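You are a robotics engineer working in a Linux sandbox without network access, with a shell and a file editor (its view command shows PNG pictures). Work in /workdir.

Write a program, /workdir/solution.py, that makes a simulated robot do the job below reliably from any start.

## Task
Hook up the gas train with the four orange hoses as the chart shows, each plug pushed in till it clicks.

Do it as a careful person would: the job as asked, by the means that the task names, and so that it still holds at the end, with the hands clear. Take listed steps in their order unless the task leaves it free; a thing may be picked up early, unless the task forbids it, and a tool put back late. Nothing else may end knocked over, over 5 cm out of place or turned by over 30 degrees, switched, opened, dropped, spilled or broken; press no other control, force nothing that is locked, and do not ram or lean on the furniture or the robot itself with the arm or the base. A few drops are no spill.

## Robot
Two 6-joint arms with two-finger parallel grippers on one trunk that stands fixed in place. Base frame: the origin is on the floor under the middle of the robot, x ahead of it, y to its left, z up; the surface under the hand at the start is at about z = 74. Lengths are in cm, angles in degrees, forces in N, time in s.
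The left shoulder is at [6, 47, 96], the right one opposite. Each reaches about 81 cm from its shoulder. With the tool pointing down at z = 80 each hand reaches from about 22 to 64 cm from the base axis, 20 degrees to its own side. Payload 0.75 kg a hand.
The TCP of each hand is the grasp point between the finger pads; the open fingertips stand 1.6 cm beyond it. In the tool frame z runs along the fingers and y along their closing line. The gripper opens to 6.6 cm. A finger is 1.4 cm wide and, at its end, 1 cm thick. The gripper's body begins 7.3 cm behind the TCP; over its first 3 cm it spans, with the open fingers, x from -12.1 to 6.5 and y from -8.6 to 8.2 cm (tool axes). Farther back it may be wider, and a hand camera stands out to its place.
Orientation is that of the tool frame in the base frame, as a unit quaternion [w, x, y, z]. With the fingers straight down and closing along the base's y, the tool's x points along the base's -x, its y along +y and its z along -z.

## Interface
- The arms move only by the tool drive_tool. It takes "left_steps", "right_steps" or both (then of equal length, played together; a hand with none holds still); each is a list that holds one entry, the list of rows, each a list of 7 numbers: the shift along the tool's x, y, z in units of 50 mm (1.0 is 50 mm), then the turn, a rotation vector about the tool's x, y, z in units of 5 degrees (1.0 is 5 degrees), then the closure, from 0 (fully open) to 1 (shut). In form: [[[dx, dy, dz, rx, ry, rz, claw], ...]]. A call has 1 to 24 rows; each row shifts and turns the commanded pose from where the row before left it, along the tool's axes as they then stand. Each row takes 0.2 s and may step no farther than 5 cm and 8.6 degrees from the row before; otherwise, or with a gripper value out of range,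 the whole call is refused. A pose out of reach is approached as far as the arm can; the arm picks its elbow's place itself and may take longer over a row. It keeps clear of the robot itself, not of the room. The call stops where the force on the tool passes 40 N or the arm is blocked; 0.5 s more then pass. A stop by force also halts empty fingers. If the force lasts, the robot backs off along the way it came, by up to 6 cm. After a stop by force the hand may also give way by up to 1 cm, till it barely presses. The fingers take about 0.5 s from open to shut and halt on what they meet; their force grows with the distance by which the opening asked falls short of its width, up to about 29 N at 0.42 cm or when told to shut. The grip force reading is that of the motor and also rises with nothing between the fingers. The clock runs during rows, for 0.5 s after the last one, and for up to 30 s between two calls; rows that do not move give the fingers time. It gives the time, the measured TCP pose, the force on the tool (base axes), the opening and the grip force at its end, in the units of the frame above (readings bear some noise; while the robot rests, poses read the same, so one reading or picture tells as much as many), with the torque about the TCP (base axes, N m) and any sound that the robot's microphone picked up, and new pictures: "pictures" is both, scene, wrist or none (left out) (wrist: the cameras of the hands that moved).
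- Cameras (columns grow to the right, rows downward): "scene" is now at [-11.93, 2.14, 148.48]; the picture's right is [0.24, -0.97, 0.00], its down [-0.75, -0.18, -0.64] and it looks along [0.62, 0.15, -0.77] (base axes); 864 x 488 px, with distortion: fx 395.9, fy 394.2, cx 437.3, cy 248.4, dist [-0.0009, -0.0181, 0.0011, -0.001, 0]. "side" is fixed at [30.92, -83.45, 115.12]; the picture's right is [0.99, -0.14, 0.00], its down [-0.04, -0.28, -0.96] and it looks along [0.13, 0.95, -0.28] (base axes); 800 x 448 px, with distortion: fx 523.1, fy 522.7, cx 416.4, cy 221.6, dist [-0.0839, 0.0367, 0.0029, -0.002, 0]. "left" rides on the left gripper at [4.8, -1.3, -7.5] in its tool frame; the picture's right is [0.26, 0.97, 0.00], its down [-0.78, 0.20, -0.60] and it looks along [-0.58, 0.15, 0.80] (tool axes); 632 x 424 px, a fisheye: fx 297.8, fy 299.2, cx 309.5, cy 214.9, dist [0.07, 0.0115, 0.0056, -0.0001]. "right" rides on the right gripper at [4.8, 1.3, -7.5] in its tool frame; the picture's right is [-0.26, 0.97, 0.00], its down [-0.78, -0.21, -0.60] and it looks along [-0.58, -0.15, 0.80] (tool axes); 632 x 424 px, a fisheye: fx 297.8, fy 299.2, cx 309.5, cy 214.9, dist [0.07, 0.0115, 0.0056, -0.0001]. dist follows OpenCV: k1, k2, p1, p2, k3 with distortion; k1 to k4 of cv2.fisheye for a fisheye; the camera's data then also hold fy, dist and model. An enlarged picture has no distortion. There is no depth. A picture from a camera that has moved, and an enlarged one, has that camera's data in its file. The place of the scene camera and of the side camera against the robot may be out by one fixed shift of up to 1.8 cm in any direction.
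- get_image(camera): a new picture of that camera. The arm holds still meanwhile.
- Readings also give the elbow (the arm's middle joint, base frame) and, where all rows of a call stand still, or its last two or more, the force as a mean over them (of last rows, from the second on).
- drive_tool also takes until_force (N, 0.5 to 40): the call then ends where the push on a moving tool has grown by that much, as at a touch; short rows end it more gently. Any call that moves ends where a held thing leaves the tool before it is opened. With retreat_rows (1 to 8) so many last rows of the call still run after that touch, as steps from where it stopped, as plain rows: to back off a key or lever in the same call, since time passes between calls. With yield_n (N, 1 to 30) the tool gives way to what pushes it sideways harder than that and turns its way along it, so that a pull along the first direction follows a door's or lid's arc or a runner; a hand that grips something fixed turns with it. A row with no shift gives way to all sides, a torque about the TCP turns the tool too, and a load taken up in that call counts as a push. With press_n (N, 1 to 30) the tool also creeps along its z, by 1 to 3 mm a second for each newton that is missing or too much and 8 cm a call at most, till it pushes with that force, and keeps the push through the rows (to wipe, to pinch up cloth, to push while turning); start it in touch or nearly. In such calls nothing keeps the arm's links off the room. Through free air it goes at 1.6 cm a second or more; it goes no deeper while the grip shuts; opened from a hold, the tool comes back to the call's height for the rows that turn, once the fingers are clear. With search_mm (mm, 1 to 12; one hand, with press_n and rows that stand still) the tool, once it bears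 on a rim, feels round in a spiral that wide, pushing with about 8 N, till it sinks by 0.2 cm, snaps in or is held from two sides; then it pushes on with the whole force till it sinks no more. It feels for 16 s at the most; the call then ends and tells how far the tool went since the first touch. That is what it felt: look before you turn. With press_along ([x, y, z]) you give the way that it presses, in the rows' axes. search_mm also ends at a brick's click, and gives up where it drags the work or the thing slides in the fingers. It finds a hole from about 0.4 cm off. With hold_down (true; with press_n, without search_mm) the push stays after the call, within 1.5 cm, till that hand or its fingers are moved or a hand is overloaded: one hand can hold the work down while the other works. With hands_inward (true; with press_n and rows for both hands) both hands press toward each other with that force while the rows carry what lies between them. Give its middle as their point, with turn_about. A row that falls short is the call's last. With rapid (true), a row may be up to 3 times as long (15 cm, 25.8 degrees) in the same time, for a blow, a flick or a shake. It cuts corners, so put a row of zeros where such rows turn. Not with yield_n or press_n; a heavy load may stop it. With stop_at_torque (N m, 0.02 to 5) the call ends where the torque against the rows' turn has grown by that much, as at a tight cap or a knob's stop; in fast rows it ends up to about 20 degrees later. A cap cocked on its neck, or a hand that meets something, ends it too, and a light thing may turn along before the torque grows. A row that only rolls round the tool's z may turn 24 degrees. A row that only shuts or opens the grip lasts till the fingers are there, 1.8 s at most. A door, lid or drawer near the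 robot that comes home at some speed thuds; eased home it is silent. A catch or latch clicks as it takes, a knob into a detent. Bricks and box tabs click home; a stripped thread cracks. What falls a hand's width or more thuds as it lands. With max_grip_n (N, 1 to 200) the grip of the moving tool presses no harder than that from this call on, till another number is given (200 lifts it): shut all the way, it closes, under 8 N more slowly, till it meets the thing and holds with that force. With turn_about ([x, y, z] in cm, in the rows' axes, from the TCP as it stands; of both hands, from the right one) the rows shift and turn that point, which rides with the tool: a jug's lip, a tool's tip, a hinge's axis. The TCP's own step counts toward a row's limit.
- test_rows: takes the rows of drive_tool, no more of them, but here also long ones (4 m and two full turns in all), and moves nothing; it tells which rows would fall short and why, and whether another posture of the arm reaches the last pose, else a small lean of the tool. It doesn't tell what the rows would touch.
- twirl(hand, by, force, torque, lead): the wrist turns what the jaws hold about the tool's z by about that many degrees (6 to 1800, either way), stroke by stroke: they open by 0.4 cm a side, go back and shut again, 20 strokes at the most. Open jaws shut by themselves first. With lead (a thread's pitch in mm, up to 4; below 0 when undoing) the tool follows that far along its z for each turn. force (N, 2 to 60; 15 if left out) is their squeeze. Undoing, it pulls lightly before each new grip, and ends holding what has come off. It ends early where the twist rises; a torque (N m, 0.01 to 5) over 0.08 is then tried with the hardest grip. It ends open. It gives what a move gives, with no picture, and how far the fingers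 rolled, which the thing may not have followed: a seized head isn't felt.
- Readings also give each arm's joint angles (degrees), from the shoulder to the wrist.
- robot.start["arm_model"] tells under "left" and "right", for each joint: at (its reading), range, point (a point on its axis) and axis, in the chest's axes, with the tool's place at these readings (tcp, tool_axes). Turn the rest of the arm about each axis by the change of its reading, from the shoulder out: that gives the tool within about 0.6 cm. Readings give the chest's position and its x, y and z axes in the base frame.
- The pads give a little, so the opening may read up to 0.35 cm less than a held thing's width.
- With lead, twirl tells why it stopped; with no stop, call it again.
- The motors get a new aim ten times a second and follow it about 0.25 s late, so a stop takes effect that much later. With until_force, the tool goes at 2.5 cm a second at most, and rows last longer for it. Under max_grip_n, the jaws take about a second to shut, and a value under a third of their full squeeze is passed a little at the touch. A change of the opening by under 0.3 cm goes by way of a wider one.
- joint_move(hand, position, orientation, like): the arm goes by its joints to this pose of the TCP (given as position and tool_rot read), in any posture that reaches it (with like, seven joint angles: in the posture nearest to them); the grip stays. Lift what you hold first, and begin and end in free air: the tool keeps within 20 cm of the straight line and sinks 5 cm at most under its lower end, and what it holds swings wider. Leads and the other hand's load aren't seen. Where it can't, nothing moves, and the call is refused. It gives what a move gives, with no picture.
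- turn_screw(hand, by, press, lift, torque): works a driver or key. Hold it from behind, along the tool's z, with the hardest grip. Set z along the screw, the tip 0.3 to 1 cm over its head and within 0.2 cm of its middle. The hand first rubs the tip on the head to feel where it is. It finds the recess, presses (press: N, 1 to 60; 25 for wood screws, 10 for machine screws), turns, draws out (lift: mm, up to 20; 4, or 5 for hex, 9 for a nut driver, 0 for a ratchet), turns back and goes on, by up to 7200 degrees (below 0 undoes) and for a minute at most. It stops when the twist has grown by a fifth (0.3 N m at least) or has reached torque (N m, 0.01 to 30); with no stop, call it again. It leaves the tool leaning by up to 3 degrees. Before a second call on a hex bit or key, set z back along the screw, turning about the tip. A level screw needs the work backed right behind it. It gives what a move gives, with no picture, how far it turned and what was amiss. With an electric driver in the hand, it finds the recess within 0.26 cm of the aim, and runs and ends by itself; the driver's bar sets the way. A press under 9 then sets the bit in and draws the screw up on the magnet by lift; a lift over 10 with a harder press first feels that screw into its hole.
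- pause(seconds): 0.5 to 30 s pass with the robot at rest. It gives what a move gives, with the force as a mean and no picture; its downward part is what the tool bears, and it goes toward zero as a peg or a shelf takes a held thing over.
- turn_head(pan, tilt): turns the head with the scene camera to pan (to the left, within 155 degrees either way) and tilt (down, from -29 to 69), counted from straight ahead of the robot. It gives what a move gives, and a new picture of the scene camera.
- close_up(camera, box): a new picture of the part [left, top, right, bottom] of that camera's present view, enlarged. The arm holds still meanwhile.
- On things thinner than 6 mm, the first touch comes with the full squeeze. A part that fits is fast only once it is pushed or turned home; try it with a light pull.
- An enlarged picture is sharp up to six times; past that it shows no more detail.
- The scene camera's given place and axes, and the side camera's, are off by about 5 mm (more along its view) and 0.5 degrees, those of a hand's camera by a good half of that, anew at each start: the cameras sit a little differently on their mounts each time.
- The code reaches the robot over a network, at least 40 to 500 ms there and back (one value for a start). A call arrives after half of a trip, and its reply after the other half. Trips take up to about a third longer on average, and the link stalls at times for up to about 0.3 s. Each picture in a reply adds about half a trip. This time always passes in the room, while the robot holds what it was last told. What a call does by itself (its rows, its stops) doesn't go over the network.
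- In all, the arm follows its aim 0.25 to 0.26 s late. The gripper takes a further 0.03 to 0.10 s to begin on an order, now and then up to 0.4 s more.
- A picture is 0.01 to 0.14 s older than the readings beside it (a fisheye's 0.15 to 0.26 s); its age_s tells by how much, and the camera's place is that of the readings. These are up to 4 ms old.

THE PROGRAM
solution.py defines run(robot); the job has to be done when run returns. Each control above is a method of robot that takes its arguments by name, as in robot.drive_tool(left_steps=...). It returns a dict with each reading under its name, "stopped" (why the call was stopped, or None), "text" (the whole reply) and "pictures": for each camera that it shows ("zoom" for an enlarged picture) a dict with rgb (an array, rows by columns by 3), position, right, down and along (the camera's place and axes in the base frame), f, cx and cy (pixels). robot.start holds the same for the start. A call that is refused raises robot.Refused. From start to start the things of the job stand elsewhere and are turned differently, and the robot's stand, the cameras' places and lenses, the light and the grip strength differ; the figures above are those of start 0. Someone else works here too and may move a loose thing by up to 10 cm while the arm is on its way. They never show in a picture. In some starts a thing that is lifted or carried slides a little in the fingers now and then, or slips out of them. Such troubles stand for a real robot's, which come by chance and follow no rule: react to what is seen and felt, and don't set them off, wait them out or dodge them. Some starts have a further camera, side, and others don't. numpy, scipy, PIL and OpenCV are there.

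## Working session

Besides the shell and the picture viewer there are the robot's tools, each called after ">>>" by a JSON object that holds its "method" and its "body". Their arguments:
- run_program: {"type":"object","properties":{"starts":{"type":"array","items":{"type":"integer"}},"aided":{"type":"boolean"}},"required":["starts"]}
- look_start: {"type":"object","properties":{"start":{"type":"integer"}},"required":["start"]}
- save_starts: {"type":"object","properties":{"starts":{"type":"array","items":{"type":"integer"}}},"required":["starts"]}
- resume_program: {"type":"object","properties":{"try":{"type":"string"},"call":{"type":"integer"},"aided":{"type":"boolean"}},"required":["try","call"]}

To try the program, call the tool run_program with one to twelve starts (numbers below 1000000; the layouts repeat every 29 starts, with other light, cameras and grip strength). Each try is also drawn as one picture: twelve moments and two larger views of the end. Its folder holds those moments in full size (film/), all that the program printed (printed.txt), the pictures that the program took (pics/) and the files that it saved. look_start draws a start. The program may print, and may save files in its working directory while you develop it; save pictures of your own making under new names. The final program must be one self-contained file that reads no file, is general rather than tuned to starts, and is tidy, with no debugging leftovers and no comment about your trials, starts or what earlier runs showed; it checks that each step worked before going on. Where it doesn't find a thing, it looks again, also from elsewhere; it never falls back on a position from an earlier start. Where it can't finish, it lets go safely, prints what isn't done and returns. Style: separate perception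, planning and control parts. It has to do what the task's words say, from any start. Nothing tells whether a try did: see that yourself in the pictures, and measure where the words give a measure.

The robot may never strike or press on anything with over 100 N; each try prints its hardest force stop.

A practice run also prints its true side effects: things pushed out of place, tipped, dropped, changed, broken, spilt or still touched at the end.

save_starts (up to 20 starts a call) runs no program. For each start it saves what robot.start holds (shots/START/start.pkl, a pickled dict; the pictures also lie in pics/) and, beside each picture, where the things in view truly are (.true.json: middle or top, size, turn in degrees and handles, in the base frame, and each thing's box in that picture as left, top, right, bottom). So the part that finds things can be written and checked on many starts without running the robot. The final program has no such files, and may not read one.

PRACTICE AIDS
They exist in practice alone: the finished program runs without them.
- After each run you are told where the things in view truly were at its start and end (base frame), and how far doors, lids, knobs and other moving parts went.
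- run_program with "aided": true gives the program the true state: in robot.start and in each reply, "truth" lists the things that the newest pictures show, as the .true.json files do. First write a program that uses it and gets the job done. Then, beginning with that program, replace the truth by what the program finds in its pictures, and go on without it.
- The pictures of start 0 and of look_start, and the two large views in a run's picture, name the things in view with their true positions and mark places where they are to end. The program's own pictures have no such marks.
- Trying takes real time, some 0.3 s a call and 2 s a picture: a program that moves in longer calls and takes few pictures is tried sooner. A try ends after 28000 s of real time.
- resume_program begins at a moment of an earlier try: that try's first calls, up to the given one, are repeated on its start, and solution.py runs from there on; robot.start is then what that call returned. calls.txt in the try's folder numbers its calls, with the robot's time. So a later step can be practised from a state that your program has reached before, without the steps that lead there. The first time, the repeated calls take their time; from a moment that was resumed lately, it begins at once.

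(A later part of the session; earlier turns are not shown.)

```bash
cd /workdir; cat src/40_plan.py
```

```text
# ----------------------------------------------------------------------------
# Planning: the arms' kinematics
# ----------------------------------------------------------------------------
UPPER_ARM, UPPER_ARM_BEND, FOREARM, HAND_LENGTH = 30.59, 11.31, 30.0, 19.97
# The six joints that move. The wrist keeps to one side of its straight posture.
JOINT_RANGES = np.array([[-175, 175], [-104, 70], [16, 178], [-175, 175], [10, 126], [-175, 175]], float)
JOINT_STIFFNESS = np.array([6.0, 6.0, 6.0, 1.0, 1.5, 1.0])  # N m per degree
X_AXIS, Y_AXIS = np.eye(3)[:2]
TOOL_ON_WRIST = turn(Y_AXIS, 90)
POINTING_DOWN = turn(Y_AXIS, 180)


def shoulder(hand):
    return np.array([6.0, 47.0 * SIDE[hand], 96.0])


def forward(hand, q):
    """The tool's pose at these joint angles."""
    sign = -SIDE[hand]
    base = turn(UP, sign * q[0])
    forearm = base @ turn(Y_AXIS, q[1] + q[2] - 90)
    wrist = shoulder(hand) + base @ turn(Y_AXIS, q[1] + UPPER_ARM_BEND) @ UP * UPPER_ARM + FOREARM * forearm[:, 0]
    axes = forearm @ Rotation.from_euler("XYX", q[3:] * [sign, 1, sign], degrees=True).as_matrix() @ TOOL_ON_WRIST
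    return Pose(wrist + HAND_LENGTH * axes[:, 2], axes)


def inverse(hand, pose):
    """The joint angles for a pose of the tool; beyond reach, those of the stretched arm."""
    sign = -SIDE[hand]
    wrist = pose.along(-HAND_LENGTH) - shoulder(hand)
    span = np.linalg.norm(wrist)
    rise = np.degrees(np.arcsin(wrist[2] / span))
    upper, lower = (np.degrees(np.arccos(np.clip((a * a + span ** 2 - b * b) / (2 * a * span), -1, 1)))
                    for a, b in ((UPPER_ARM, FOREARM), (FOREARM, UPPER_ARM)))
    lift, pitch = 90 - rise - upper - UPPER_ARM_BEND, lower - rise
    m = (turn(UP, heading_of(wrist)) @ turn(Y_AXIS, pitch)).T @ pose.axes @ TOOL_ON_WRIST.T
    roll, bend, twist = np.degrees([np.arctan2(m[1, 0], -m[2, 0]), np.arccos(np.clip(m[0, 0], -1, 1)),
                                    np.arctan2(m[0, 1], m[0, 2])])
    return np.array([sign * heading_of(wrist), lift, pitch + 90 - lift, sign * roll, bend, sign * twist])


def joint_room(hand, poses):
    """The least that any joint has left of its range in these poses."""
    q = np.array([inverse(hand, pose) for pose in poses])
    return np.minimum(q - JOINT_RANGES[:, 0], JOINT_RANGES[:, 1] - q).min()


def is_rolled_over(hand, pose):
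    """Whether the hand faces so far inward that its wrist must roll the other way round."""
    return inverse(hand, pose)[3] > 30.0


def jacobian(hand, q):
    """How far the TCP moves for a degree of each joint."""
    here = forward(hand, q).point
    return np.array([forward(hand, q + step).point - here for step in 0.01 * np.eye(6)]).T / 0.01


def joint_path(hand, start, goal, count=12):
    a, b = inverse(hand, start), inverse(hand, goal)
    return [forward(hand, a + share * (b - a)) for share in np.linspace(0, 1, count + 1)[1:-1]] + [goal]


# ----------------------------------------------------------------------------
# Planning: what is in the way
# ----------------------------------------------------------------------------
FULL_OPENING, FINGERTIP = 6.6, 1.6


def finger_points(opening):
    """The fingers are wedges."""
    return np.array([(side * min(0.7 + 0.28 * back, 2.5), hand * (opening / 2 + thick * min(0.1 + 0.47 * back, 2.6)),
                      FINGERTIP - back)
                     for back in (0.0, 1.0, 2.0, 3.2, 4.3, 5.4, 7.0, 8.5)
                     for side in (-1, 0, 1) for hand in (-1, 1) for thick in (0, 1)])


BODY_POINTS = np.array([*itertools.product((-1.8, 1.8), np.linspace(-7.8, 7.8, 9), (-7.0, -9.7)),
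                        *itertools.product((4.0, 6.3), (-2.2, 2.2), (-7.0, -9.0)),
                        *itertools.product((-7.5, -12.1), (-2.2, 2.2), (-8.9, -13.2)),
                        *itertools.product((-3.0, 3.0), (-3.0, 3.0), (-14.0, -18.0, -22.0))])


def hanging_hose(start, outward, rise, length):
    """The centre line and the plug of a hose that leaves a fixed place so many degrees above level."""
    angles = np.radians(np.linspace(0.5, 75, 150))
    places = -FERRULE_END * np.array([np.sin(angles), np.cos(angles)])
    tips, line, count = angles, [places], int(length / 0.25)
    for _ in range(count):
        angles = angles + places[0] / HOSE_BEND ** 2 * length / count
        places = places + np.array([np.sin(angles), np.cos(angles)]) * length / count
        line.append(places)
    k = np.argmax(angles > np.radians(90 + rise))
    plane = np.array([-heading_vector(outward), UP])
    line = np.array(line)[::-1, :, k] @ plane
    nose = -np.array([np.sin(tips[k]), np.cos(tips[k])]) @ plane
    return line - line[0] + start, Pose(start - line[0], frame_along(nose, heading_vector(outward)))


class Rack:
    """The row of ports, and the plugs that sit in them."""

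    def __init__(self, ports):
        self.ports = ports
        self.plugged = set()

    @property
    def frame(self):
        """At the first port's foot: x away from the robot, y to the left."""
        left = unit((self.ports[0] - self.ports[-1]) * [1, 1, 0])
        return Pose(self.ports[0] * [1, 1, 0], np.stack([np.cross(left, UP), left, UP], -1))

    @property
    def x(self):
        return self.ports[:, 0].mean()

    @property
    def forecourt(self):
        """Two corners of the part of the bench where hoses may lie."""
        return (12.0, -52.0), (self.x - BASE_HALF_DEPTH + 1.0, 52.0)

    def is_behind(self, hose):
        """Whether the hose lies before the rack's base, whose dark labels look much like plugs."""
        return self.frame.local([plug.point for plug in hose.plugs])[:, 0].mean() < -BASE_HALF_DEPTH - 0.6

    def clearance(self, points, stand_slack=0.0):
        """How far the nearest of the points is from the rack, its hoses and the robot's stand."""
        x, y, z = self.frame.local(points).T
        gaps = [np.maximum(points[:, 0] - STAND_FRONT, z - STAND_Z) + stand_slack,
                np.max([np.abs(x) - BASE_HALF_DEPTH, y - BASE_OVERHANG, -y - PORT_OFFSETS[-1] - BASE_OVERHANG,
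                        z - BASE_Z], 0)]
        posts = [(offset, 0.0, PORT_R, PORT_Z + 7.0 * (k in self.plugged)) for k, offset in enumerate(PORT_OFFSETS)]
        for offset, before, radius, top in (*VESSELS, *posts):
            gaps.append(np.maximum(np.hypot(x + before, y + offset) - radius, z - top))
        return np.min(gaps)

    def room(self, pose, opening):
        return self.clearance(pose.world(np.concatenate([finger_points(opening), BODY_POINTS])))


def shortfall(value, wanted):
    return max(0.0, wanted - value)


def parked(hand):
    return Pose([28.0, 43.0 * SIDE[hand], 104.0], POINTING_DOWN)


def surveying(hand):
    """From here the hand's camera looks down on the strip of bench beside the robot's stand."""
    return Pose([32.0, 8.0 * SIDE[hand], 103.0], turn(Y_AXIS, 20.0) @ POINTING_DOWN)


def route(hand, rack, start, goal, opening, hoses=()):
    """A path between two poses that keeps off the rack, the bench and hoses in the air."""
    outline = np.concatenate([finger_points(opening)[::5], BODY_POINTS])

    def aside(pose, back, height):
        x, y, z = pose.point
        return Pose([min(x, rack.x - back), y, max(z, height)], pose.axes)

    def cost(pose):
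        points = pose.world(outline)
        return (shortfall(rack.clearance(points), 3.0) ** 2 + shortfall(points[:, 2].min(), BENCH_Z + 4.0) ** 2
                + 0.5 * shortfall(distances(points, hoses).min(), 4.0) ** 2)

    choices = [[]]
    for back, height in ((12, 88), (12, 97), (21, 92), (21, 100)):
        first, last = aside(start, back, height), aside(goal, back, height)
        choices += [[first], [last], [first, last]]
    paths = []
    for between in choices:
        if not between or joint_room(hand, between) > 2:
            stops = [start, *between, goal]
            path = [pose for a, b in zip(stops, stops[1:]) for pose in joint_path(hand, a, b, 8)]
            steps = np.linalg.norm(np.diff([start.point] + [pose.point for pose in path], axis=0), axis=1)
            paths.append((steps @ (0.3 + np.array([cost(pose) for pose in path])) + len(between), path))
    return min(paths, key=lambda option: option[0])[1]


# ----------------------------------------------------------------------------
# Planning: grasps
# ----------------------------------------------------------------------------
# A plug is taken from behind and aside, so that the hand's camera sees its nose and the port.
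GRIP_ANGLE = 60.0
NOSE_IN_TOOL = turn(Y_AXIS, GRIP_ANGLE) @ UP
AHEAD_IN_TOOL = turn(Y_AXIS, GRIP_ANGLE - 90) @ UP
GRIPPED_PLUG = Pose(0.75 * NOSE_IN_TOOL + 0.25 * AHEAD_IN_TOOL, frame_along(NOSE_IN_TOOL, AHEAD_IN_TOOL))
RELEASE_OPENING, CATCH_OPENING = 2.7, 5.0
# The lifted hose hangs from a hand that is tipped so far toward its long end, and droops in the fingers.
LIFT_TIP, PINCH_DROOP = 30.0, 7.0


def gripping(plug, heading):
    """The tool's pose for taking a plug while it faces this way."""
    return Pose(plug.point, frame_along(plug.axis, heading_vector(heading))) @ GRIPPED_PLUG.inverse()


def sits_well(held, slack=1.0):
    """Whether the fingers have enough of a plug to push it home, and will then be clear of the port."""
    ahead, _, along = GRIPPED_PLUG.local(held.point) / slack
    return -0.55 < ahead < 0.4 and along > -0.3 and angle_between(held.axis, NOSE_IN_TOOL) < 12.0 * slack


def upright_plug(port, height):
    """A plug with its nose so high over the port."""
    return Pose(port + (height + NOSE_END) * UP, POINTING_DOWN)


def over_port(held, mouth, heading, height):
    """The tool's pose that stands the held plug on the port's axis, its nose so high over the mouth."""
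    axes = gripping(upright_plug(mouth.point, 0.0), heading).axes
    axes = turn_onto(axes @ held.axis, -mouth.axis) @ axes
    return Pose(mouth.along(height) - axes @ held.along(NOSE_END), axes)


def pinching(spot, heading, tip, lean):
    """The tool's pose on a hose that runs on along the heading: tipped toward that end, leaning aside."""
    axes = turn(UP, heading) @ turn(X_AXIS, lean) @ turn(Y_AXIS, -tip) @ POINTING_DOWN
    return Pose(spot, axes).backed(FINGERTIP - HOSE_R)


def cheapest(options):
    """Of options that begin with their cost, the one of least cost; None if there is none."""
    return min(options, key=lambda option: option[0], default=None)


def port_headings(hand, rack, port, held=GRIPPED_PLUG, spare=5.0):
    """The ways that this hand can face with a plug in this port, each with a cost."""
    options = []
    for heading in range(-60, 61, 5):
        seated, over = (over_port(held, Pose(rack.ports[port], np.eye(3)), heading, height) for height in (-1.2, 4.5))
        joints = joint_room(hand, [seated, over, over.backed(4.0), seated.backed(7.0)])
        room = rack.room(seated.shifted(1.5 * UP), RELEASE_OPENING)
        if joints > spare and room > 0.2 and not is_rolled_over(hand, seated):
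            options.append((shortfall(joints, 25) / 6 + 4 * shortfall(room, 1.0), heading))
    return options


def port_heading(hand, rack, port, wanted, held=GRIPPED_PLUG):
    """The cost of plugging this port with this hand, and the way to face for it."""
    return cheapest([(cost + abs(heading - wanted) / 20, heading)
                     for cost, heading in port_headings(hand, rack, port, held)])


def watching(plug, heading):
    """The tool's pose for finding a plug that should hang about there."""
    return gripping(plug, heading).backed(11.0).shifted(-1.0 * UP)


def catch_room(hand, rack, poses):
    """What the joints have left in these poses, and how far the open hand keeps from everything."""
    low = min(pose.world(BODY_POINTS)[:, 2].min() for pose in poses) - BENCH_Z
    return joint_room(hand, poses), min(low + 0.5, *(rack.room(pose, CATCH_OPENING) for pose in poses))


def catch_heading(hand, rack, plug, hose_heading, wanted):
    """The cost of taking a hanging plug with this hand, and the way to face for it."""
    options = []
    for heading in range(-50, 51, 5):
        pose = gripping(plug, heading)
        joints, room = catch_room(hand, rack, [pose, pose.backed(4.5), watching(plug, heading)])
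        if joints > 4 and room > 1.0 and abs(wrap(hose_heading - heading)) < 135 and not is_rolled_over(hand, pose):
            options.append((abs(heading - wanted) / 20 + shortfall(joints, 25) / 6 + shortfall(room, 3.0), heading))
    return cheapest(options)


def catching(hand, rack, plug, heading):
    """The tool's pose on a hanging plug, leaning with it as far as there is room."""
    options = []
    for lean in (1.0, 0.75, 0.5, 0.25, 0.0):
        pose = gripping(Pose(plug.point, frame_along(lean * plug.axis - (1 - lean) * UP, X_AXIS)), heading)
        joints, room = catch_room(hand, rack, [pose, pose.backed(4.5)])
        options.append((shortfall(joints, 3.0) + shortfall(room, 0.6) - 0.01 * lean, pose))
    return cheapest(options)[1]


def with_room(rack, pose):
    """The pose, raised as far as the open hand needs to clear the robot's stand."""
    while rack.room(pose, FULL_OPENING) < 1.0:
        pose = pose.shifted(0.5 * UP)
    return pose


class Pinch:
    """Where and how a hand takes a hose from the bench."""

    def __init__(self, hand, hose, index, tip, lean, opening):
        self.hand, self.hose, self.tip, self.lean, self.opening = hand, hose, tip, lean, opening
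        self.piece, self.spot = hose.line[max(index - 4, 0):index + 5], hose.line[index]
        self.long_end = HOSE_LENGTH - TRACE_STEP * index
        self.heading = heading_of(hose.line[index + 2] - hose.line[index - 2])

    def pose(self, shift=0.0):
        """The fingertips touch the bench. A leaning hand's lower finger sticks there, so it is set near the hose."""
        pose = pinching(self.spot + shift, self.heading, self.tip, self.lean)
        closing = pose.axes[:, 1]
        pose = pose.shifted(np.clip(4 * closing[2], -1, 1) * (self.opening / 2 - 0.95) * closing)
        return pose.backed((pose.world(finger_points(self.opening))[:, 2].min() - BENCH_Z) / pose.axis[2])

    def lookout(self, farther=0.0):
        """From here the hand's camera sees the plug beside the spot."""
        return self.pose(self.hose.plugs[0].along(0.3 + farther) - self.spot).backed(14.0)

    def cost(self, rack, failed):
        """How awkward the hand's pose is; None if it can't be taken."""
        pose = self.pose()
        joints = joint_room(self.hand, [pose, self.lookout()])
        if joints < 4:
            return None
        body = np.concatenate([pose.backed(back).world(BODY_POINTS) for back in (-0.3, 2.0, 4.0, 6.0, 8.0)])
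        fingers = rack.clearance(pose.world(finger_points(self.opening))) + 0.7
        if min(rack.clearance(body) - 0.4, fingers) < 0:
            return None
        room = min(rack.clearance(body, stand_slack=0.8) - 0.4, fingers)
        # Beside its plug a hose stands a little off the bench, where a leaning hand takes it best.
        leaning = abs(self.lean / 18) ** 3 * np.interp(HOSE_LENGTH - self.long_end, (1.5, 4.5), (1.0, 2.0))
        repeats = sum(0.7 for pinch in failed if pinch.hand == self.hand and pinch.lean == self.lean
                      and np.linalg.norm(pinch.spot - self.spot) < 6.0)
        return self.tip / 30 + leaning + repeats + shortfall(joints, 15) / 8 + 1.4 * shortfall(room, 2.1) ** 2


def plan_pinch(hand, rack, hoses, failed, farthest=9.5):
    """The cost of the best pinch that this hand can make within so far of a plug, and that pinch."""
    options, shunned = [], [pinch.spot for pinch in failed if pinch.hand == hand]
    for whole in hoses:
        for hose in whole.from_each_end():
            others = [point for other in hoses if other is not whole for point in other.line]
            others += [point for other in hoses for plug in other.plugs if plug is not hose.plugs[0]
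                       for point in plug.world(inside(0.9, -1.2, 0.0, 1.2, 1.8))]
            for index in range(3, min(int(farthest / TRACE_STEP) + 1, len(hose.line) - 4), 2):
                free = distances(hose.line[index - 1:index + 2], others).min() - HOSE_R
                base = (4 * shortfall(0.25, whole.covered) + 3 * (len(whole.plugs) < 2) + 2 * shortfall(free, 2.4) ** 2
                        + 0.15 * abs(TRACE_STEP * index - 4)
                        + sum(1.5 for spot in shunned if np.linalg.norm(spot - hose.line[index]) < 1.5))
                if options and base > cheapest(options)[0]:
                    continue
                gap = min(free, rack.clearance(hose.line[index:index + 1], stand_slack=9.0) - 1.2)
                for tip, lean in itertools.product((0, 15, 30), (0, -8, 8, -13, 13, -20, 20, -26, 26)):
                    pinch = Pinch(hand, hose, index, tip, lean, np.clip(2 * (gap - 1.2), 1.9, 2.8))
                    if (cost := pinch.cost(rack, failed)) is not None:
                        options.append((base + cost, pinch))
    return cheapest(options)


def plan_fetch(rack, hoses, failed):
    """Any pinch at all, for a hose that must first be laid in a better place."""
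    best = cheapest(filter(None, (plan_pinch(hand, rack, hoses, failed, HOSE_LENGTH / 2) for hand in HANDS)))


class LinkPlan:
    """How one link is begun: the hand that plugs its first port, the way it faces, and the way
    that the hose then arches from it, forward of the rack and toward the second port."""

    def __init__(self, link, hand, heading, pinch):
        self.link, self.hand, self.heading, self.pinch = link, hand, heading, pinch
        self.first, self.second = link if hand == "left" else link[::-1]
        self.arch = -SIDE[hand] * min(132.0, 125.0 - SIDE[hand] * heading)


def plan_link(rack, links, hoses, failed_pinches, failed_plans):
    """The easiest link to begin, mindful of what has failed."""
    pinches = {hand: plan_pinch(hand, rack, hoses, failed_pinches) for hand in HANDS}
    options = []
    for link, hand in itertools.product(links, HANDS):
        pinch = pinches[OTHER[hand]]
        repeats = sum(plan.link == link and plan.hand == hand for plan in failed_plans)
        for cost, heading in port_headings(hand, rack, link[hand == "right"]) if pinch else ():
            inward = -SIDE[hand] * heading
            cost += abs(inward - 20) / 20 + shortfall(inward, -5) / 5 + 0.2 * links.index(link) + 0.5 * repeats
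            options.append((cost + pinch[0], LinkPlan(link, hand, heading, pinch[1])))
    best = cheapest(options)


def plan_handover(rack, plan):
    """The lifting hand's pose from which the far plug hangs before the other hand, and that plug."""
    place = np.array([rack.x - 14.0, 3.5 * SIDE[plan.hand], 89.0])
    rise = LIFT_TIP - plan.pinch.tip - PINCH_DROOP
    line, plug = hanging_hose(np.zeros(3), plan.arch + 180, rise, plan.pinch.long_end)
    shift = place - plug.point
    return pinching(shift, plan.arch + 180, LIFT_TIP, 0.0), line + shift, plug.shifted(shift)


def dangling(rack, port, arch):
    """The centre line and the free plug of a hose that sits in a port and arches this way."""
    return hanging_hose(rack.ports[port] + (HEX_END - FERRULE_END) * UP, arch, 90, HOSE_LENGTH)


def handiest_arch(rack):
    """From this arch the free plug dangles well clear of both the rack and the robot's stand."""
    return 125.0 + 1.6 * (rack.x - 42.5)


def plan_second_plug(rack, first, second, arch, wanted=0.0):
    """The hand that takes a dangling plug to its port, and the ways it faces at the plug and the port."""
    plug, options = dangling(rack, first, arch)[1], []
    for hand in HANDS:
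        plugging = port_heading(hand, rack, second, wanted)
        catching = plugging and catch_heading(hand, rack, plug, arch + 180, plugging[1])
        if catching:
            options.append((plugging[0] + catching[0], hand, catching[1], plugging[1]))
    best = cheapest(options)
    return best and best[1:]


def plan_swing(rack, first, second, arch, extra):
    """The hand that takes a seated plug, and the ways it faces before and after it has turned the
    hose forward. Some extra turn makes up for a plug that rolls in the fingers."""
    turns = [wrap(goal - arch) for goal in (handiest_arch(rack), -handiest_arch(rack))
             if plan_second_plug(rack, first, second, goal)]
    options = []
    for hand in HANDS:
        headings = {heading: cost for cost, heading in port_headings(hand, rack, first, spare=9.0)}
        for start, end, wanted in itertools.product(headings, headings, turns):
            clear = 180 - abs(wrap(arch - start))
            if start != end and clear > 15 and all(heading in headings for heading in range(*sorted((start, end)), 5)):
                miss = abs(end - start - wanted - np.copysign(extra, wanted))
                cost = miss / 5 + shortfall(clear, 45) / 5 + headings[start] + 0.5 * headings[end]
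                options.append((cost, hand, start, end))
    best = cheapest(options)
    return best and best[1:]


def way_down(hand, rack, hoses, tip, inward):
    """The path on which a hand lays its hose along the middle of the bench, beside the other hoses.
    It is tipped so far at first, and the hose leaves it so many degrees from straight ahead."""
    side, lying = SIDE[hand], [point for hose in hoses for point in hose.line]
    middle = max(side * rack.ports[:, 1].mean(), 0.0)
    lanes = {x: np.array([(x, (middle + y) * side, BENCH_Z) for y in range(-16, 15, 2)])
             for x in np.maximum(rack.x - np.array([16.0, 19.5, 23.0]), STAND_FRONT + 10.0)}
    x = max(lanes, key=lambda x: np.minimum(distances(lanes[x], lying), 4.0).mean())
    return [pinching(np.array([x, (middle + y) * side, z]), -inward * side, tip - less, 0.0)
            for y, z, less in ((2.0, 96.0, 0.0), (5.0, 86.0, 0.0), (12.0, BENCH_Z + 2.0, 15.0))]
```

```bash
cd /workdir; cat src/50_control.py
```

```text
# ----------------------------------------------------------------------------
# Control
# ----------------------------------------------------------------------------
class Setback(Exception):
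    """A step did not work."""


class Rig:
    """The robot, its last readings and its two arms."""

    def __init__(self, robot):
        self.robot, self.reading = robot, robot.start
        self.arms = {hand: Arm(self, hand) for hand in HANDS}
        self.clicks = 0

    def call(self, control, **arguments):
        """Use one of the robot's controls, and listen for a plug's click."""
        try:
            reply = getattr(self.robot, control)(**arguments)
        except self.robot.Refused as refusal:
            raise Setback(f"the robot refused: {refusal}") from None
        heard = " ".join(line for line in reply["text"].splitlines() if line.startswith("heard"))
        self.clicks += "snap" in heard or "click" in heard
        if "left_position" in reply:
            self.reading = reply
        return reply

    def drive(self, paths):
        """Send each arm through its poses, a row for each, all at once."""
        count = max(len(path) for path in paths.values())
        for first in range(0, count, 24):
            parts = {arm: [path[min(k, len(path) - 1)] for k in range(first, min(first + 24, count))]
                     for arm, path in paths.items()}
            self.call("drive_tool", **{f"{arm.hand}_steps": [arm.rows(part)] for arm, part in parts.items()})
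            trouble = self.reading["stopped"] or ("out of reach" in self.reading["text"] and "a pose was out of reach")
            for arm, part in parts.items():
                arm.aim = arm.pose if trouble else part[-1]
            if trouble:
                raise Setback(trouble)

    def move(self, paths, speed=14.0):
        """Move the arms along their waypoints, easing in and out, at a mean speed in cm/s."""
        lengths = {arm: np.cumsum([0.0] + [max(np.linalg.norm(b.point - a.point), a.angle_to(b) / 1.75) + 1e-6
                                           for a, b in zip([arm.aim, *path], path)])
                   for arm, path in paths.items()}
        count = int(max(length[-1] for length in lengths.values()) / (0.2 * speed)) + 2
        shares = (1 - np.cos(np.pi * np.arange(1, count + 1) / count)) / 2
        eased = {}
        for arm, path in paths.items():
            stops = [arm.aim, *path, path[-1]]
            places = np.interp(shares * lengths[arm][-1], lengths[arm], np.arange(len(path) + 1))
            eased[arm] = [stops[int(k)].toward(stops[int(k) + 1], k % 1) for k in places]
        self.drive(eased)

    def enlarged(self, camera, box):
        return View(self.call("close_up", camera=camera, box=box)["pictures"]["zoom"])

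    def overview(self, points, pan=0.0, tilt=52.0):
        """An enlarged picture from the head that shows the points."""
        whole = View(self.call("turn_head", pan=pan, tilt=tilt)["pictures"]["scene"])
        return self.enlarged("scene", whole.box(points))


class Arm:
    """One arm: where it is, where it was sent, and its camera."""

    # Fine moves end with the big joints turning the same way each time, so that their friction
    # leaves them equally far behind.
    RUN_UP = np.array([1.0, -2.2, 1.6, 0.0, 0.0, 0.0])

    def __init__(self, rig, hand):
        self.rig, self.hand = rig, hand
        self.aim, self.opening = self.pose, min(self.width, FULL_OPENING)
        view = View(rig.reading["pictures"][hand])
        self.camera = view.placed(self.pose.inverse() @ view.pose)

    def read(self, name):
        return self.rig.reading[f"{self.hand}_{name}"]

    @property
    def pose(self):
        return Pose(self.read("position"), Rotation.from_quat(np.roll(self.read("tool_rot"), -1)).as_matrix())

    @property
    def width(self):
        return self.read("width")

    @property
    def support(self):
        """The upward force on the tool."""
        return self.read("wrist_force")[2]

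    @property
    def is_holding(self):
        return self.opening == 0.0 and self.width > 0.25

    @property
    def is_parked(self):
        return np.linalg.norm(self.aim.point - parked(self.hand).point) < 0.5

    def rows(self, poses):
        claw = 1 - self.opening / FULL_OPENING
        return [[float(v) for v in (*(a.local(b.point) / 5), *(rotation_vector(a.axes.T @ b.axes) / 5), claw)]
                for a, b in zip([self.aim, *poses], poses)]

    def move(self, *path, speed=14.0):
        self.rig.move({self: path}, speed)

    def grip(self, opening, rows=3):
        self.opening = opening
        self.rig.drive({self: [self.aim] * rows})

    def allowing_for_lag(self, goal):
        """Where to aim for the goal, if the arm trails its aim as it does now."""
        pose = self.pose
        return Pose(goal.point + self.aim.point - pose.point, self.aim.axes @ pose.axes.T @ goal.axes)

    def advance(self, goal, speed=6.0):
        """Go to the goal, with the last stretch along the fingers."""
        aim = self.allowing_for_lag(goal)
        ahead = self.aim.local(aim.point)
        run_up = [] if ahead[2] > max(1.5, 2 * np.hypot(*ahead[:2])) else [aim.backed(2.5)]
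        self.move(*run_up, aim, speed=speed)
        if np.linalg.norm(self.read("wrist_force")) > 18.0:
            raise Setback("the hand met something")

    def relax(self, lag):
        """Stop pressing: aim as far off the present pose as the arm trailed in free air."""
        self.move(lag @ self.pose, speed=3.0)

    @property
    def lag(self):
        """What takes the tool's pose to its aim."""
        return self.aim @ self.pose.inverse()

    def turn_joints(self, *targets):
        self.rig.drive({self: [forward(self.hand, q) for q in targets]})

    def settle(self):
        """Come down on the aim after a run-up."""
        self.nudge(np.zeros(3))

    def nudge(self, shift):
        """Shift the tool a little by the three big joints, so that it can be repeated to a millimetre."""
        q = inverse(self.hand, self.aim)
        start = q.copy()
        q[:3] += np.linalg.solve(jacobian(self.hand, q)[:, :3], shift)
        lift = self.RUN_UP * [0, 1, 0, 0, 0, 0]
        self.turn_joints(start + lift, q + self.RUN_UP, q + self.RUN_UP, q + (self.RUN_UP + lift) / 2,
                         q + lift, q + 0.6 * lift, q + 0.3 * lift, q)

    def sink(self, distance):
        """Go down by the shoulder alone."""
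        q = inverse(self.hand, self.aim)
        step = np.array([0, -distance / jacobian(self.hand, q)[2, 1], 0, 0, 0, 0])
        count = int(abs(distance) / 0.25) + 1
        self.turn_joints(*(q + step * k / count for k in range(1, count + 1)))

    def push(self, newtons):
        """Press down so much harder, by winding up each joint by its share of the load."""
        q = inverse(self.hand, self.aim)
        torques = -newtons * np.degrees(jacobian(self.hand, q)[2]) / 100
        count = int(abs(newtons) / 2.0) + 1
        self.turn_joints(*(q + torques / JOINT_STIFFNESS * k / count for k in range(1, count + 1)))

    def pull_up(self, height):
        """Draw a wedged plug straight out, till the tool is at this height."""
        for _ in range(7):
            if self.pose.point[2] < height:
                self.push(-5.0)

    def picture(self):
        return View(self.rig.call("get_image", camera=self.hand)["pictures"][self.hand])

    def enlarged(self, points, reach):
        return self.rig.enlarged(self.hand, self.camera.box(self.pose.local(points), reach))

    def finger_mask(self):
        """The pixels of the hand's camera that its own fingers fill."""
        mask = np.zeros(self.camera.rgb.shape[:2], np.uint8)
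        points = finger_points(self.width)
        for finger in (points[points[:, 1] > 0], points[points[:, 1] < 0]):
            cv2.fillConvexPoly(mask, cv2.convexHull(self.camera.project(finger).astype(np.int32)), 255)
        return cv2.dilate(mask, np.ones((15, 15), np.uint8))

    def hides(self, point):
        """Whether the fingers stand between the camera and the point."""
        core = cv2.erode(self.finger_mask(), np.ones((21, 21), np.uint8))
        return sample(core, self.camera.project(self.pose.local(point))) > 0

    def fix_aim(self):
        """Rows are steps from the last aim, which a call that ends early leaves in doubt: set it anew."""
        self.rig.call("joint_move", hand=self.hand, position=self.aim.point.tolist(),
                      orientation=np.roll(Rotation.from_matrix(self.aim.axes).as_quat(), 1).tolist(),
                      like=np.insert(inverse(self.hand, self.aim), 2, 0.0).tolist())
```

```bash
cd /workdir; cat src/60_job.py
```

```text
# ----------------------------------------------------------------------------
# The job
# ----------------------------------------------------------------------------
def port_name(port):
    return "the {1} port of the {0}".format(*PORTS[port])


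class Job:
    """The steps of the work, each checked before the next."""

    SETBACKS_ALLOWED, RECOVERIES_ALLOWED, VAIN_SEARCHES_ALLOWED, SWINGS_ALLOWED, STEPS_ALLOWED = 18, 6, 3, 7, 70
    HOVER = 0.5
    # Where the nose is tried, ahead of the hole and to its left as the hand's camera sees them.
    TRIES = ((0.22, 0.0), (0.44, 0.0), (0.0, 0.0), (0.22, 0.15), (0.22, -0.15), (0.66, 0.0), (-0.22, 0.0),
             (0.33, 0.0), (0.44, 0.15), (0.44, -0.15), (0.11, 0.0), (0.22, 0.0))

    def __init__(self, robot):
        self.rig = Rig(robot)
        self.arms = self.rig.arms
        self.rack = None
        # What must be added to the places that the head's camera gives, and what each arm adds to a port's.
        self.scene_shift = np.zeros(3)
        self.port_shifts = {hand: np.zeros(3) for hand in HANDS}
        # For a hand that holds something: the path on which it can put it down, and the hoses in its way.
        self.ways_down, self.left_lying = {}, []
        # For a port in which a plug may have stayed without a click: how it was being put in.
        self.doubtful = {}
        self.failed_pinches, self.failed_plans, self.setbacks, self.vain_searches = [], [], 0, 0
        # For each port: how its hose arched each time that its free plug was sought, or it was swung.
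        self.takes, self.swings = ([[] for _ in PORTS] for _ in range(2))

    # Moving and looking round --------------------------------------------------
    def travel(self, arm, goal, speed=14.0, hoses=()):
        arm.move(*route(arm.hand, self.rack, arm.aim, goal, arm.opening, hoses), speed=speed)

    def park(self, hands=HANDS, hoses=()):
        paths = {}
        for hand in hands:
            arm = self.arms[hand]
            if not arm.is_parked:
                paths[arm] = (route(hand, self.rack, arm.aim, parked(hand), arm.opening, hoses) if self.rack
                              else joint_path(hand, arm.aim, parked(hand)))
        if paths:
            self.rig.move(paths)

    def overview(self):
        """The head's view of the bench. It also tells where the rack is and which ports are open."""
        self.park()
        scene = [(x, y, z) for x, z in ((18, BENCH_Z), (56, PORT_Z + 2)) for y in (-42, 42)]
        for pan, tilt in ((0, 52), (15, 46), (-15, 46)):
            view = self.rig.overview(scene, pan, tilt)
            if self.rack is None and (ports := find_ports(view)) is not None:
                self.scene_shift, ports = true_to_scale(view, ports)
                self.rack = Rack(ports)
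            if self.rack:
                view = view.placed(view.pose.shifted(self.scene_shift))
                for port in open_ports(view, self.rack.ports):
                    self.rack.plugged.discard(port)
                    self.doubtful.pop(port, None)
                return view
        raise Setback("the rack was not found")

    def survey_by_hand(self, arm):
        """The hoses that a hand's camera sees, also where the robot's stand hides them from the head."""
        arm.opening = FULL_OPENING
        self.travel(arm, surveying(arm.hand))
        arm.grip(FULL_OPENING)
        hoses = BenchMap(arm.picture(), *self.rack.forecourt, hidden=arm.finger_mask()).find_hoses()
        self.park()
        return hoses

    def surveys(self, view):
        """The hoses on the bench: as the head sees them, and then as each hand does."""
        yield [hose for hose in BenchMap(view, *self.rack.forecourt).find_hoses() if self.rack.is_behind(hose)]
        for arm in self.arms.values():
            yield self.survey_by_hand(arm)

    # Taking a hose from the bench ---------------------------------------------
    @staticmethod
    def bench_map(arm, centre, reach):
        return BenchMap(arm.picture(), centre - reach, centre + reach, centre[2], arm.finger_mask())

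    def look_for_hose(self, arm, pinch, hoses):
        """How far the hose lies from where the head's camera saw it."""
        plug = pinch.hose.plugs[0]
        self.travel(arm, pinch.lookout().backed(2.5))
        for farther in (0.0, -3.5, 3.5):
            arm.move(pinch.lookout(farther), speed=6.0)
            shift, plugs = self.bench_map(arm, plug.point, 13.0).shift_from(hoses, 6.0)
            if shift is not None and distances([plug.point + shift], [p.point for p in plugs])[0] < 1.2:
                return shift
        raise Setback("the hose is no longer where it lay")

    def pinch_hose(self, pinch, hoses):
        arm = self.arms[pinch.hand]
        arm.opening = pinch.opening
        shift = self.look_for_hose(arm, pinch, hoses)
        for height, reach in ((8.0, 1.3), (3.2, 1.1), (1.6, 0.8)):
            arm.advance(pinch.pose(shift).backed(height))
            aside = self.bench_map(arm, pinch.spot + shift, 5.0).snap_to_hose(pinch.piece + shift, reach)
            if aside is None:
                raise Setback("the hose is no longer where it lay")
            shift = shift + aside
        self.touch_bench(arm, pinch.pose(shift))
        # Upright fingertips must slide freely as they close; a leaning hand's upper finger must keep low.
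        arm.move(arm.aim.shifted((-0.012 * abs(pinch.lean) if pinch.lean else 0.35) * UP), speed=3.0)
        arm.grip(0.0, rows=4)
        arm.move(arm.aim.backed(4.5), speed=5.0)
        if not max(0.48 - 0.05 * len(self.failed_pinches), 0.25) < arm.width < 0.92:
            raise Setback("the fingers did not close well on one hose")
        self.left_lying = [hose for hose in hoses if distances([pinch.spot], hose.line)[0] > 0]
        self.ways_down[arm.hand] = way_down(arm.hand, self.rack, self.left_lying, LIFT_TIP, 88.0)

    @staticmethod
    def touch_bench(arm, goal):
        """Step along the fingers till their tips rest lightly on the bench."""
        free = arm.support
        for _ in range(9):
            offset, lag = goal.local(arm.pose.point), arm.lag
            step = max(0.45, -offset[2] - 0.8)
            arm.move(arm.aim.shifted(goal.axes @ [*np.clip(-offset[:2], -0.3, 0.3), step]), speed=3.0)
            progress = goal.local(arm.pose.point)[2] - offset[2]
            friction = 8.0 if offset[2] + progress < -1.2 else 2.0 if progress < 0.35 * step else 5.0
            if arm.support > free + friction:
                return arm.relax(lag)
        raise Setback("the fingertips did not find the bench")

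    # Taking a hanging plug ---------------------------------------------------
    def look_for_plug(self, arm, guess, radius, seated=False):
        """The plug near the guess, nose down. A seated plug is not taken for one that hangs free,
        and since its nose is hidden, little is made of how it seems to lean."""
        finder = PlugFinder(arm.enlarged([guess.along(NOSE_END), guess.along(FERRULE_END - 1.0)], radius))
        plug = finder.find(guess, radius)
        if not plug or plug.point[2] < BENCH_Z + 2.0 or plug.axis[2] > -0.65 or arm.hides(plug.point):
            return None
        if seated:
            return Pose(plug.point, frame_along(plug.axis - 3 * UP, plug.axes[:, 0]))
        return plug if plug.point[2] < PORT_Z - 2.0 or finder.lies_before(plug, self.rack.x) else None

    def spot_hanging_plug(self, arm, guess, heading, hoses):
        """Face a plug that should hang about there, and find it."""
        arm.opening = FULL_OPENING
        lookout, middle = watching(guess, heading), 1.2 * arm.camera.pose.point[1]
        self.travel(arm, with_room(self.rack, lookout.backed(2.0)), hoses=hoses)
        for lower, aside, radius in ((0, 0, 7.0), (0, 3.5, 9.0), (0, -3.5, 9.0), (3, 0, 10.0), (-3, 0, 10.0)):
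            place = Pose(lookout.world([lower, middle + aside, -0.5 * (radius - 7.0)]), lookout.axes)
            arm.move(with_room(self.rack, place), speed=6.0)
            plug = self.look_for_plug(arm, guess, radius)
            if plug and self.rack.clearance(plug.point[None]) > 0.5 and plug.point[0] < self.rack.x - 2.0:
                arm.opening = CATCH_OPENING
                return Pose(plug.point, frame_along(plug.axis + guess.axis, plug.axes[:, 0]))
        raise Setback("the hanging plug was not found")

    def take_plug(self, arm, plug, heading, seated=False):
        """Close in on a plug before the hand and grip it; gives its pose in the tool's frame, or None."""
        arm.advance(catching(arm.hand, self.rack, plug, heading).backed(4.5))
        for count in range(6):
            radius = 1.5 if count or seated else 3.5
            seen = self.look_for_plug(arm, plug, radius, seated) or self.look_for_plug(arm, plug, 2 * radius, seated)
            if seen is None:
                return None
            axis = seen.axis + (0.0 if seated else max(count, 0.5)) * plug.axis
            plug = Pose(seen.point, frame_along(axis, seen.axes[:, 0]))
            held = arm.pose.inverse() @ plug
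            slack = np.array([0.27, 0.3 * arm.opening - 0.5, 0.2]) + 0.04 * count + 0.08 * seated
            if np.all(np.abs(GRIPPED_PLUG.local(held.point)) < slack):
                arm.grip(0.0, rows=5)
                axes = frame_along(held.axis * [1, 0, 1] + NOSE_IN_TOOL, held.axes[:, 0])
                return Pose(held.point * [1, 0, 1], axes) if 1.1 < arm.width < 1.85 else None
            arm.advance(catching(arm.hand, self.rack, plug, heading))
        return None

    @staticmethod
    def inspect_grip(arm, held):
        """How a plug that should lie so in the fingers is seen to lie."""
        plug = arm.pose @ held
        view = arm.enlarged([plug.along(FERRULE_END - 0.3), plug.along(NOSE_END)], 1.5)
        seen = PlugFinder(view).locate(plug, arm.pose.axes[:, 1], arm.width)
        if not seen:
            return held
        seen = arm.pose.inverse() @ seen
        return Pose(seen.point, frame_along(seen.axis + held.axis, seen.axes[:, 0]))

    def catch_plug(self, arm, guess, heading, hoses):
        """Find and grip a plug that hangs about there; gives its pose in the tool's frame."""
        for slack in (1.0, 1.1, 1.3, 2.0):
            held = self.take_plug(arm, self.spot_hanging_plug(arm, guess, heading, hoses), heading)
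            if held and sits_well(held := self.inspect_grip(arm, held), slack):
                return held
            print("The hanging plug was badly gripped." if held else "The hanging plug was missed.")
            self.let_go(arm, CATCH_OPENING)
        raise Setback("the fingers did not close well on the plug")

    def hand_over(self, plan):
        """Lift the pinched hose and pass its far plug to the other hand."""
        giver, taker = self.arms[plan.pinch.hand], self.arms[plan.hand]
        lifted, line, plug = plan_handover(self.rack, plan)
        above = np.array([min(giver.aim.point[0], self.rack.x - 13), giver.aim.point[1], 86.0])
        clear = pinching(above, plan.pinch.heading, max(plan.pinch.tip, 15), 0.0)
        giver.move(clear, *joint_path(giver.hand, clear, lifted), speed=8.0)
        self.ways_down[taker.hand] = way_down(taker.hand, self.rack, self.left_lying, 0.0, 62.0)
        held = self.catch_plug(taker, plug, plan.heading, line)
        raised = gripping(Pose([*plug.point[:2], PORT_Z + 6.0], POINTING_DOWN), plan.heading)
        line, plug = hanging_hose((raised @ GRIPPED_PLUG).along(FERRULE_END), plan.arch, 90, HOSE_LENGTH)
        lowered = pinching(line[int(len(line) * plan.pinch.long_end / HOSE_LENGTH)], plan.arch + 180, LIFT_TIP, 0.0)
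        self.rig.move({taker: [raised], giver: [lowered]}, 6.0)
        del self.ways_down[giver.hand]
        giver.grip(3.5)
        giver.move(giver.aim.backed(7.0), *joint_path(giver.hand, giver.aim.backed(7.0), parked(giver.hand)))
        return held

    # Plugging in -------------------------------------------------------------
    def sight(self, arm, port, held, mouth, radius=0.0):
        """One more picture's word on the held plug, in the tool's frame, and on the port's mouth."""
        plug = arm.pose @ held.pose
        view = arm.enlarged([plug.along(FERRULE_END - 0.3), mouth.pose.along(-PORT_H)], 1.1 + 0.7 * radius)
        plug, ports = PlugFinder(view).locate(plug, arm.pose.axes[:, 1], arm.width), PortFinder(view, PORTS[port][1])
        found = ports.locate(mouth.pose) if mouth.count else ports.find(mouth.pose, radius)
        if plug:
            held.add(arm.pose.inverse() @ plug)
        if found:
            mouth.add(found)
        return plug and found

    def line_up(self, arm, port, heading, held, mouth, offset):
        """Bring the nose to this offset over the hole; gives its height there."""
        aside = offset[0] * heading_vector(heading) + offset[1] * heading_vector(heading + 90)
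        for count in range(10):
            if not self.sight(arm, port, held, mouth):
                arm.nudge(0.25 * UP)
                continue
            plug, up = arm.pose @ held.pose, mouth.pose.axis
            miss = mouth.pose.along(self.HOVER) + across(aside, up) - plug.along(NOSE_END)
            if angle_between(plug.axis, -up) > 5.0 + 0.4 * count:
                arm.move(arm.allowing_for_lag(over_port(held.pose, mouth.pose, heading, 1.2)), speed=4.0)
                arm.settle()
            elif np.linalg.norm(across(miss, up)) > 0.1 + 0.01 * count or abs(miss @ up) > 0.3:
                arm.nudge(miss)
            else:
                return self.HOVER - miss @ up
        raise Setback(f"the plug could not be lined up with {port_name(port)}")

    def push_home(self, arm, height):
        """Feel whether the nose enters, and if so push till the plug clicks."""
        hover, lag, level, clicks = arm.aim, arm.lag, arm.pose.point[2] - height, self.rig.clicks
        arm.sink(height + 0.4)
        arm.push(5.0)
        for count in range(12):
            arm.push(3.5)
            depth = level - arm.pose.point[2]
            if self.rig.clicks > clicks and depth > 0.6:
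                arm.push(3.5)
                arm.relax(lag)
                return True
            if not min(0.34 + 0.07 * count, 0.7) < depth < 1.55 or arm.support > 26.0:
                break
        if depth > 0.7:
            arm.relax(lag)
            arm.pull_up(level - 0.2)
        arm.move(hover.shifted(0.5 * UP), speed=3.0)
        arm.settle()
        return False

    def learn_port(self, hand, port, place):
        """Keep where a hand found a port. The first one also tells how far off the rack stands."""
        if not self.scene_shift[0]:
            shift = (place - self.rack.ports[port]) * X_AXIS
            self.scene_shift, self.rack.ports = self.scene_shift + shift, self.rack.ports + shift
        self.port_shifts[hand] = place - self.rack.ports[port]

    def plug_in(self, arm, port, heading, held):
        """Carry the held plug to the port and push it home."""
        heading = (port_heading(arm.hand, self.rack, port, heading, held) or (0, heading))[1]
        held = Average(held, 2, 3)
        mouth = Average(Pose(self.rack.ports[port] + self.port_shifts[arm.hand], np.eye(3)), 0, 6)

        def over(height, before):
            return over_port(held.pose, mouth.pose, heading, height).shifted(-before * heading_vector(heading))

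        self.travel(arm, over(3.5, 4.0), speed=8.0)
        for height, before in ((2.5, 3.5), (2.0, 5.0), (3.0, 7.0)):
            arm.move(arm.allowing_for_lag(over(height, before)), speed=4.0)
            if self.sight(arm, port, held, mouth, 1.0 + before):
                break
        else:
            raise Setback(f"{port_name(port)} or the plug for it was not seen")
        arm.move(arm.allowing_for_lag(over(1.8, 0.5)), speed=4.0)
        self.sight(arm, port, held, mouth, 1.0)
        arm.move(arm.allowing_for_lag(over(0.8, 0.0)), speed=4.0)
        arm.settle()
        self.learn_port(arm.hand, port, mouth.pose.point)
        self.doubtful[port] = arm, heading, dict(self.ways_down)
        for count, offset in enumerate(self.TRIES):
            height = self.line_up(arm, port, heading, held, mouth, offset)
            if count > 1 and not sits_well(held.pose, 1.3):
                raise Setback("the plug has slid in the fingers")
            if self.push_home(arm, height):
                self.rack.plugged.add(port)
                self.ways_down, self.doubtful = {}, {}
                return self.let_go(arm)
        raise Setback(f"the plug did not go into {port_name(port)}")

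    @staticmethod
    def let_go(arm, opening=RELEASE_OPENING):
        arm.grip(opening)
        arm.move(arm.aim.backed(7.0), speed=5.0)

    def spot_seated_plug(self, arm, port, heading):
        """Face a port and find the plug in it, if there is one."""
        plug = upright_plug(self.rack.ports[port] + self.port_shifts[arm.hand], -HEX_END)
        arm.opening = RELEASE_OPENING
        self.travel(arm, gripping(plug, heading).backed(9.0))
        for back, higher in ((7.0, 0.0), (5.0, 1.0)):
            arm.move(gripping(plug, heading).backed(back).shifted(higher * UP), speed=6.0)
            if seen := self.look_for_plug(arm, plug, 2.5, seated=True):
                return seen
        return None

    def take_seated_plug(self, arm, port, plug, heading):
        held = plug and self.take_plug(arm, plug, heading, seated=True)
        if not held:
            raise Setback(f"the plug in {port_name(port)} could not be gripped")
        return held

    def plug_in_anew(self, port):
        """If a plug has stayed in this port without a click, draw it out and put it in again."""
        arm, heading, ways_down = self.doubtful[port]
        plug = self.spot_seated_plug(arm, port, heading)
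        if not plug:
            del self.doubtful[port]
            return
        held = self.take_seated_plug(arm, port, plug, heading)
        lag, level = arm.lag, arm.pose.point[2]
        arm.pull_up(level + 0.6)
        arm.move((lag @ arm.pose).shifted(2.5 * UP), speed=3.0)
        self.ways_down = ways_down
        self.plug_in(arm, port, heading, held)

    def swing_forward(self, port, hand, start, end):
        """Turn a seated plug in its port, so that its hose hangs before the rack."""
        arm = self.arms[hand]
        held = self.take_seated_plug(arm, port, self.spot_seated_plug(arm, port, start), start)
        lag, count = arm.lag, int(abs(end - start) / 12) + 1
        for _ in range(count):
            plug = arm.pose @ held
            turned = Pose(plug.point, turn(plug.axis, (start - end) / count) @ plug.axes) @ held.inverse()
            if joint_room(arm.hand, [turned, turned.backed(7.0)]) < 5.0:
                break
            arm.move(lag @ turned, speed=5.0)
        arm.push(15.0)
        arm.relax(lag)
        self.let_go(arm)

    # The links ---------------------------------------------------------------
    def begin_link(self, view):
        """Take a hose from the bench and plug one end in, or first lay it where that can be done."""
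        for hoses in self.surveys(view):
            plan = plan_link(self.rack, self.open_links(), hoses, self.failed_pinches, self.failed_plans)
            pinch = plan.pinch if plan else plan_fetch(self.rack, hoses, self.failed_pinches)
            if pinch:
                break
        else:
            self.vain_searches += 1
            raise Setback("no hose lies within reach")
        self.failed_pinches.append(pinch)
        self.pinch_hose(pinch, hoses)
        if not plan:
            raise Setback("a hose had to be moved first")
        self.failed_plans.append(plan)
        self.plug_in(self.arms[plan.hand], plan.first, plan.heading, self.hand_over(plan))
        self.failed_pinches, self.failed_plans = [], []

    def finish_link(self, view, first, second):
        """Plug in the end that dangles from the first port, or first bring it before the rack."""
        arch = find_arch(view, {arch: dangling(self.rack, first, arch)[0] for arch in range(-180, 180, 3)})
        takes, swings = self.takes[first], self.swings[first]
        awkward = abs(arch) < 113 - 4 * len(swings)
        missed = len(takes) > len(swings) and abs(abs(arch) - handiest_arch(self.rack)) > 8
        plan = plan_second_plug(self.rack, first, second, arch, (0, 15, -15)[len(takes) % 3])
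        if (awkward or missed or not plan) and len(swings) < self.SWINGS_ALLOWED:
            stuck = any(abs(wrap(arch - before)) < 10 for before in swings)
            if swing := plan_swing(self.rack, first, second, arch, 20.0 * stuck):
                swings.append(arch)
                return self.swing_forward(first, *swing)
        if not plan:
            raise Setback(f"the hose in {port_name(first)} hangs out of reach")
        takes.append(arch)
        line, plug = dangling(self.rack, first, arch)
        hand, at_plug, at_port = plan
        arm = self.arms[hand]
        held = self.catch_plug(arm, plug, at_plug, line)
        self.ways_down[hand] = [arm.aim]
        self.plug_in(arm, second, at_port, held)

    def recover(self, attempt):
        """Bring both hands back. The one that has held a hose longest goes last, and first puts it down."""
        carrier = next((hand for hand in self.ways_down if self.arms[hand].is_holding), None)
        for arm in sorted(self.arms.values(), key=lambda arm: arm.hand == carrier):
            if arm.hand == carrier and attempt < 3:
                way = self.ways_down[carrier]
                arm.move(arm.aim.shifted(2.0 * UP), speed=4.0)
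                self.travel(arm, way[0], speed=8.0)
                arm.move(*way, speed=6.0)
            self.ways_down.pop(arm.hand, None)
            if not arm.is_parked:
                arm.grip(max(arm.opening, RELEASE_OPENING))
                lift = 3.0 * (attempt - 1)
                arm.move(arm.aim.shifted(min(lift, 3.0) * UP), arm.aim.backed(7.0).shifted(lift * UP))
                self.park([arm.hand])
                arm.fix_aim()

    def open_links(self):
        return [link for link in LINKS if not (self.rack and self.rack.plugged >= set(link))]

    def next_step(self):
        """Look at the bench and do what is due; tells whether anything was."""
        view = self.overview()
        begun = [ports for link in self.open_links() for ports in (link, link[::-1]) if ports[0] in self.rack.plugged]
        if self.doubtful:
            self.plug_in_anew(min(self.doubtful))
        elif begun:
            self.finish_link(view, *begun[0])
        elif self.open_links() and self.vain_searches < self.VAIN_SEARCHES_ALLOWED:
            self.begin_link(view)
        else:
            return False
        return True

    def work(self):
        in_a_row = 0
        for _ in range(self.STEPS_ALLOWED):
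            try:
                if in_a_row:
                    self.recover(in_a_row)
                elif self.setbacks > self.SETBACKS_ALLOWED or not self.next_step():
                    break
                in_a_row = 0
            except Setback as setback:
                print("Setback:", setback)
                self.setbacks, in_a_row = self.setbacks + 1, in_a_row + 1
                if in_a_row > self.RECOVERIES_ALLOWED:
                    break
        for first, second in self.open_links():
            print(f"Not done: {port_name(first)} is not joined to {port_name(second)}.")


def run(robot):
    Job(robot).work()
```

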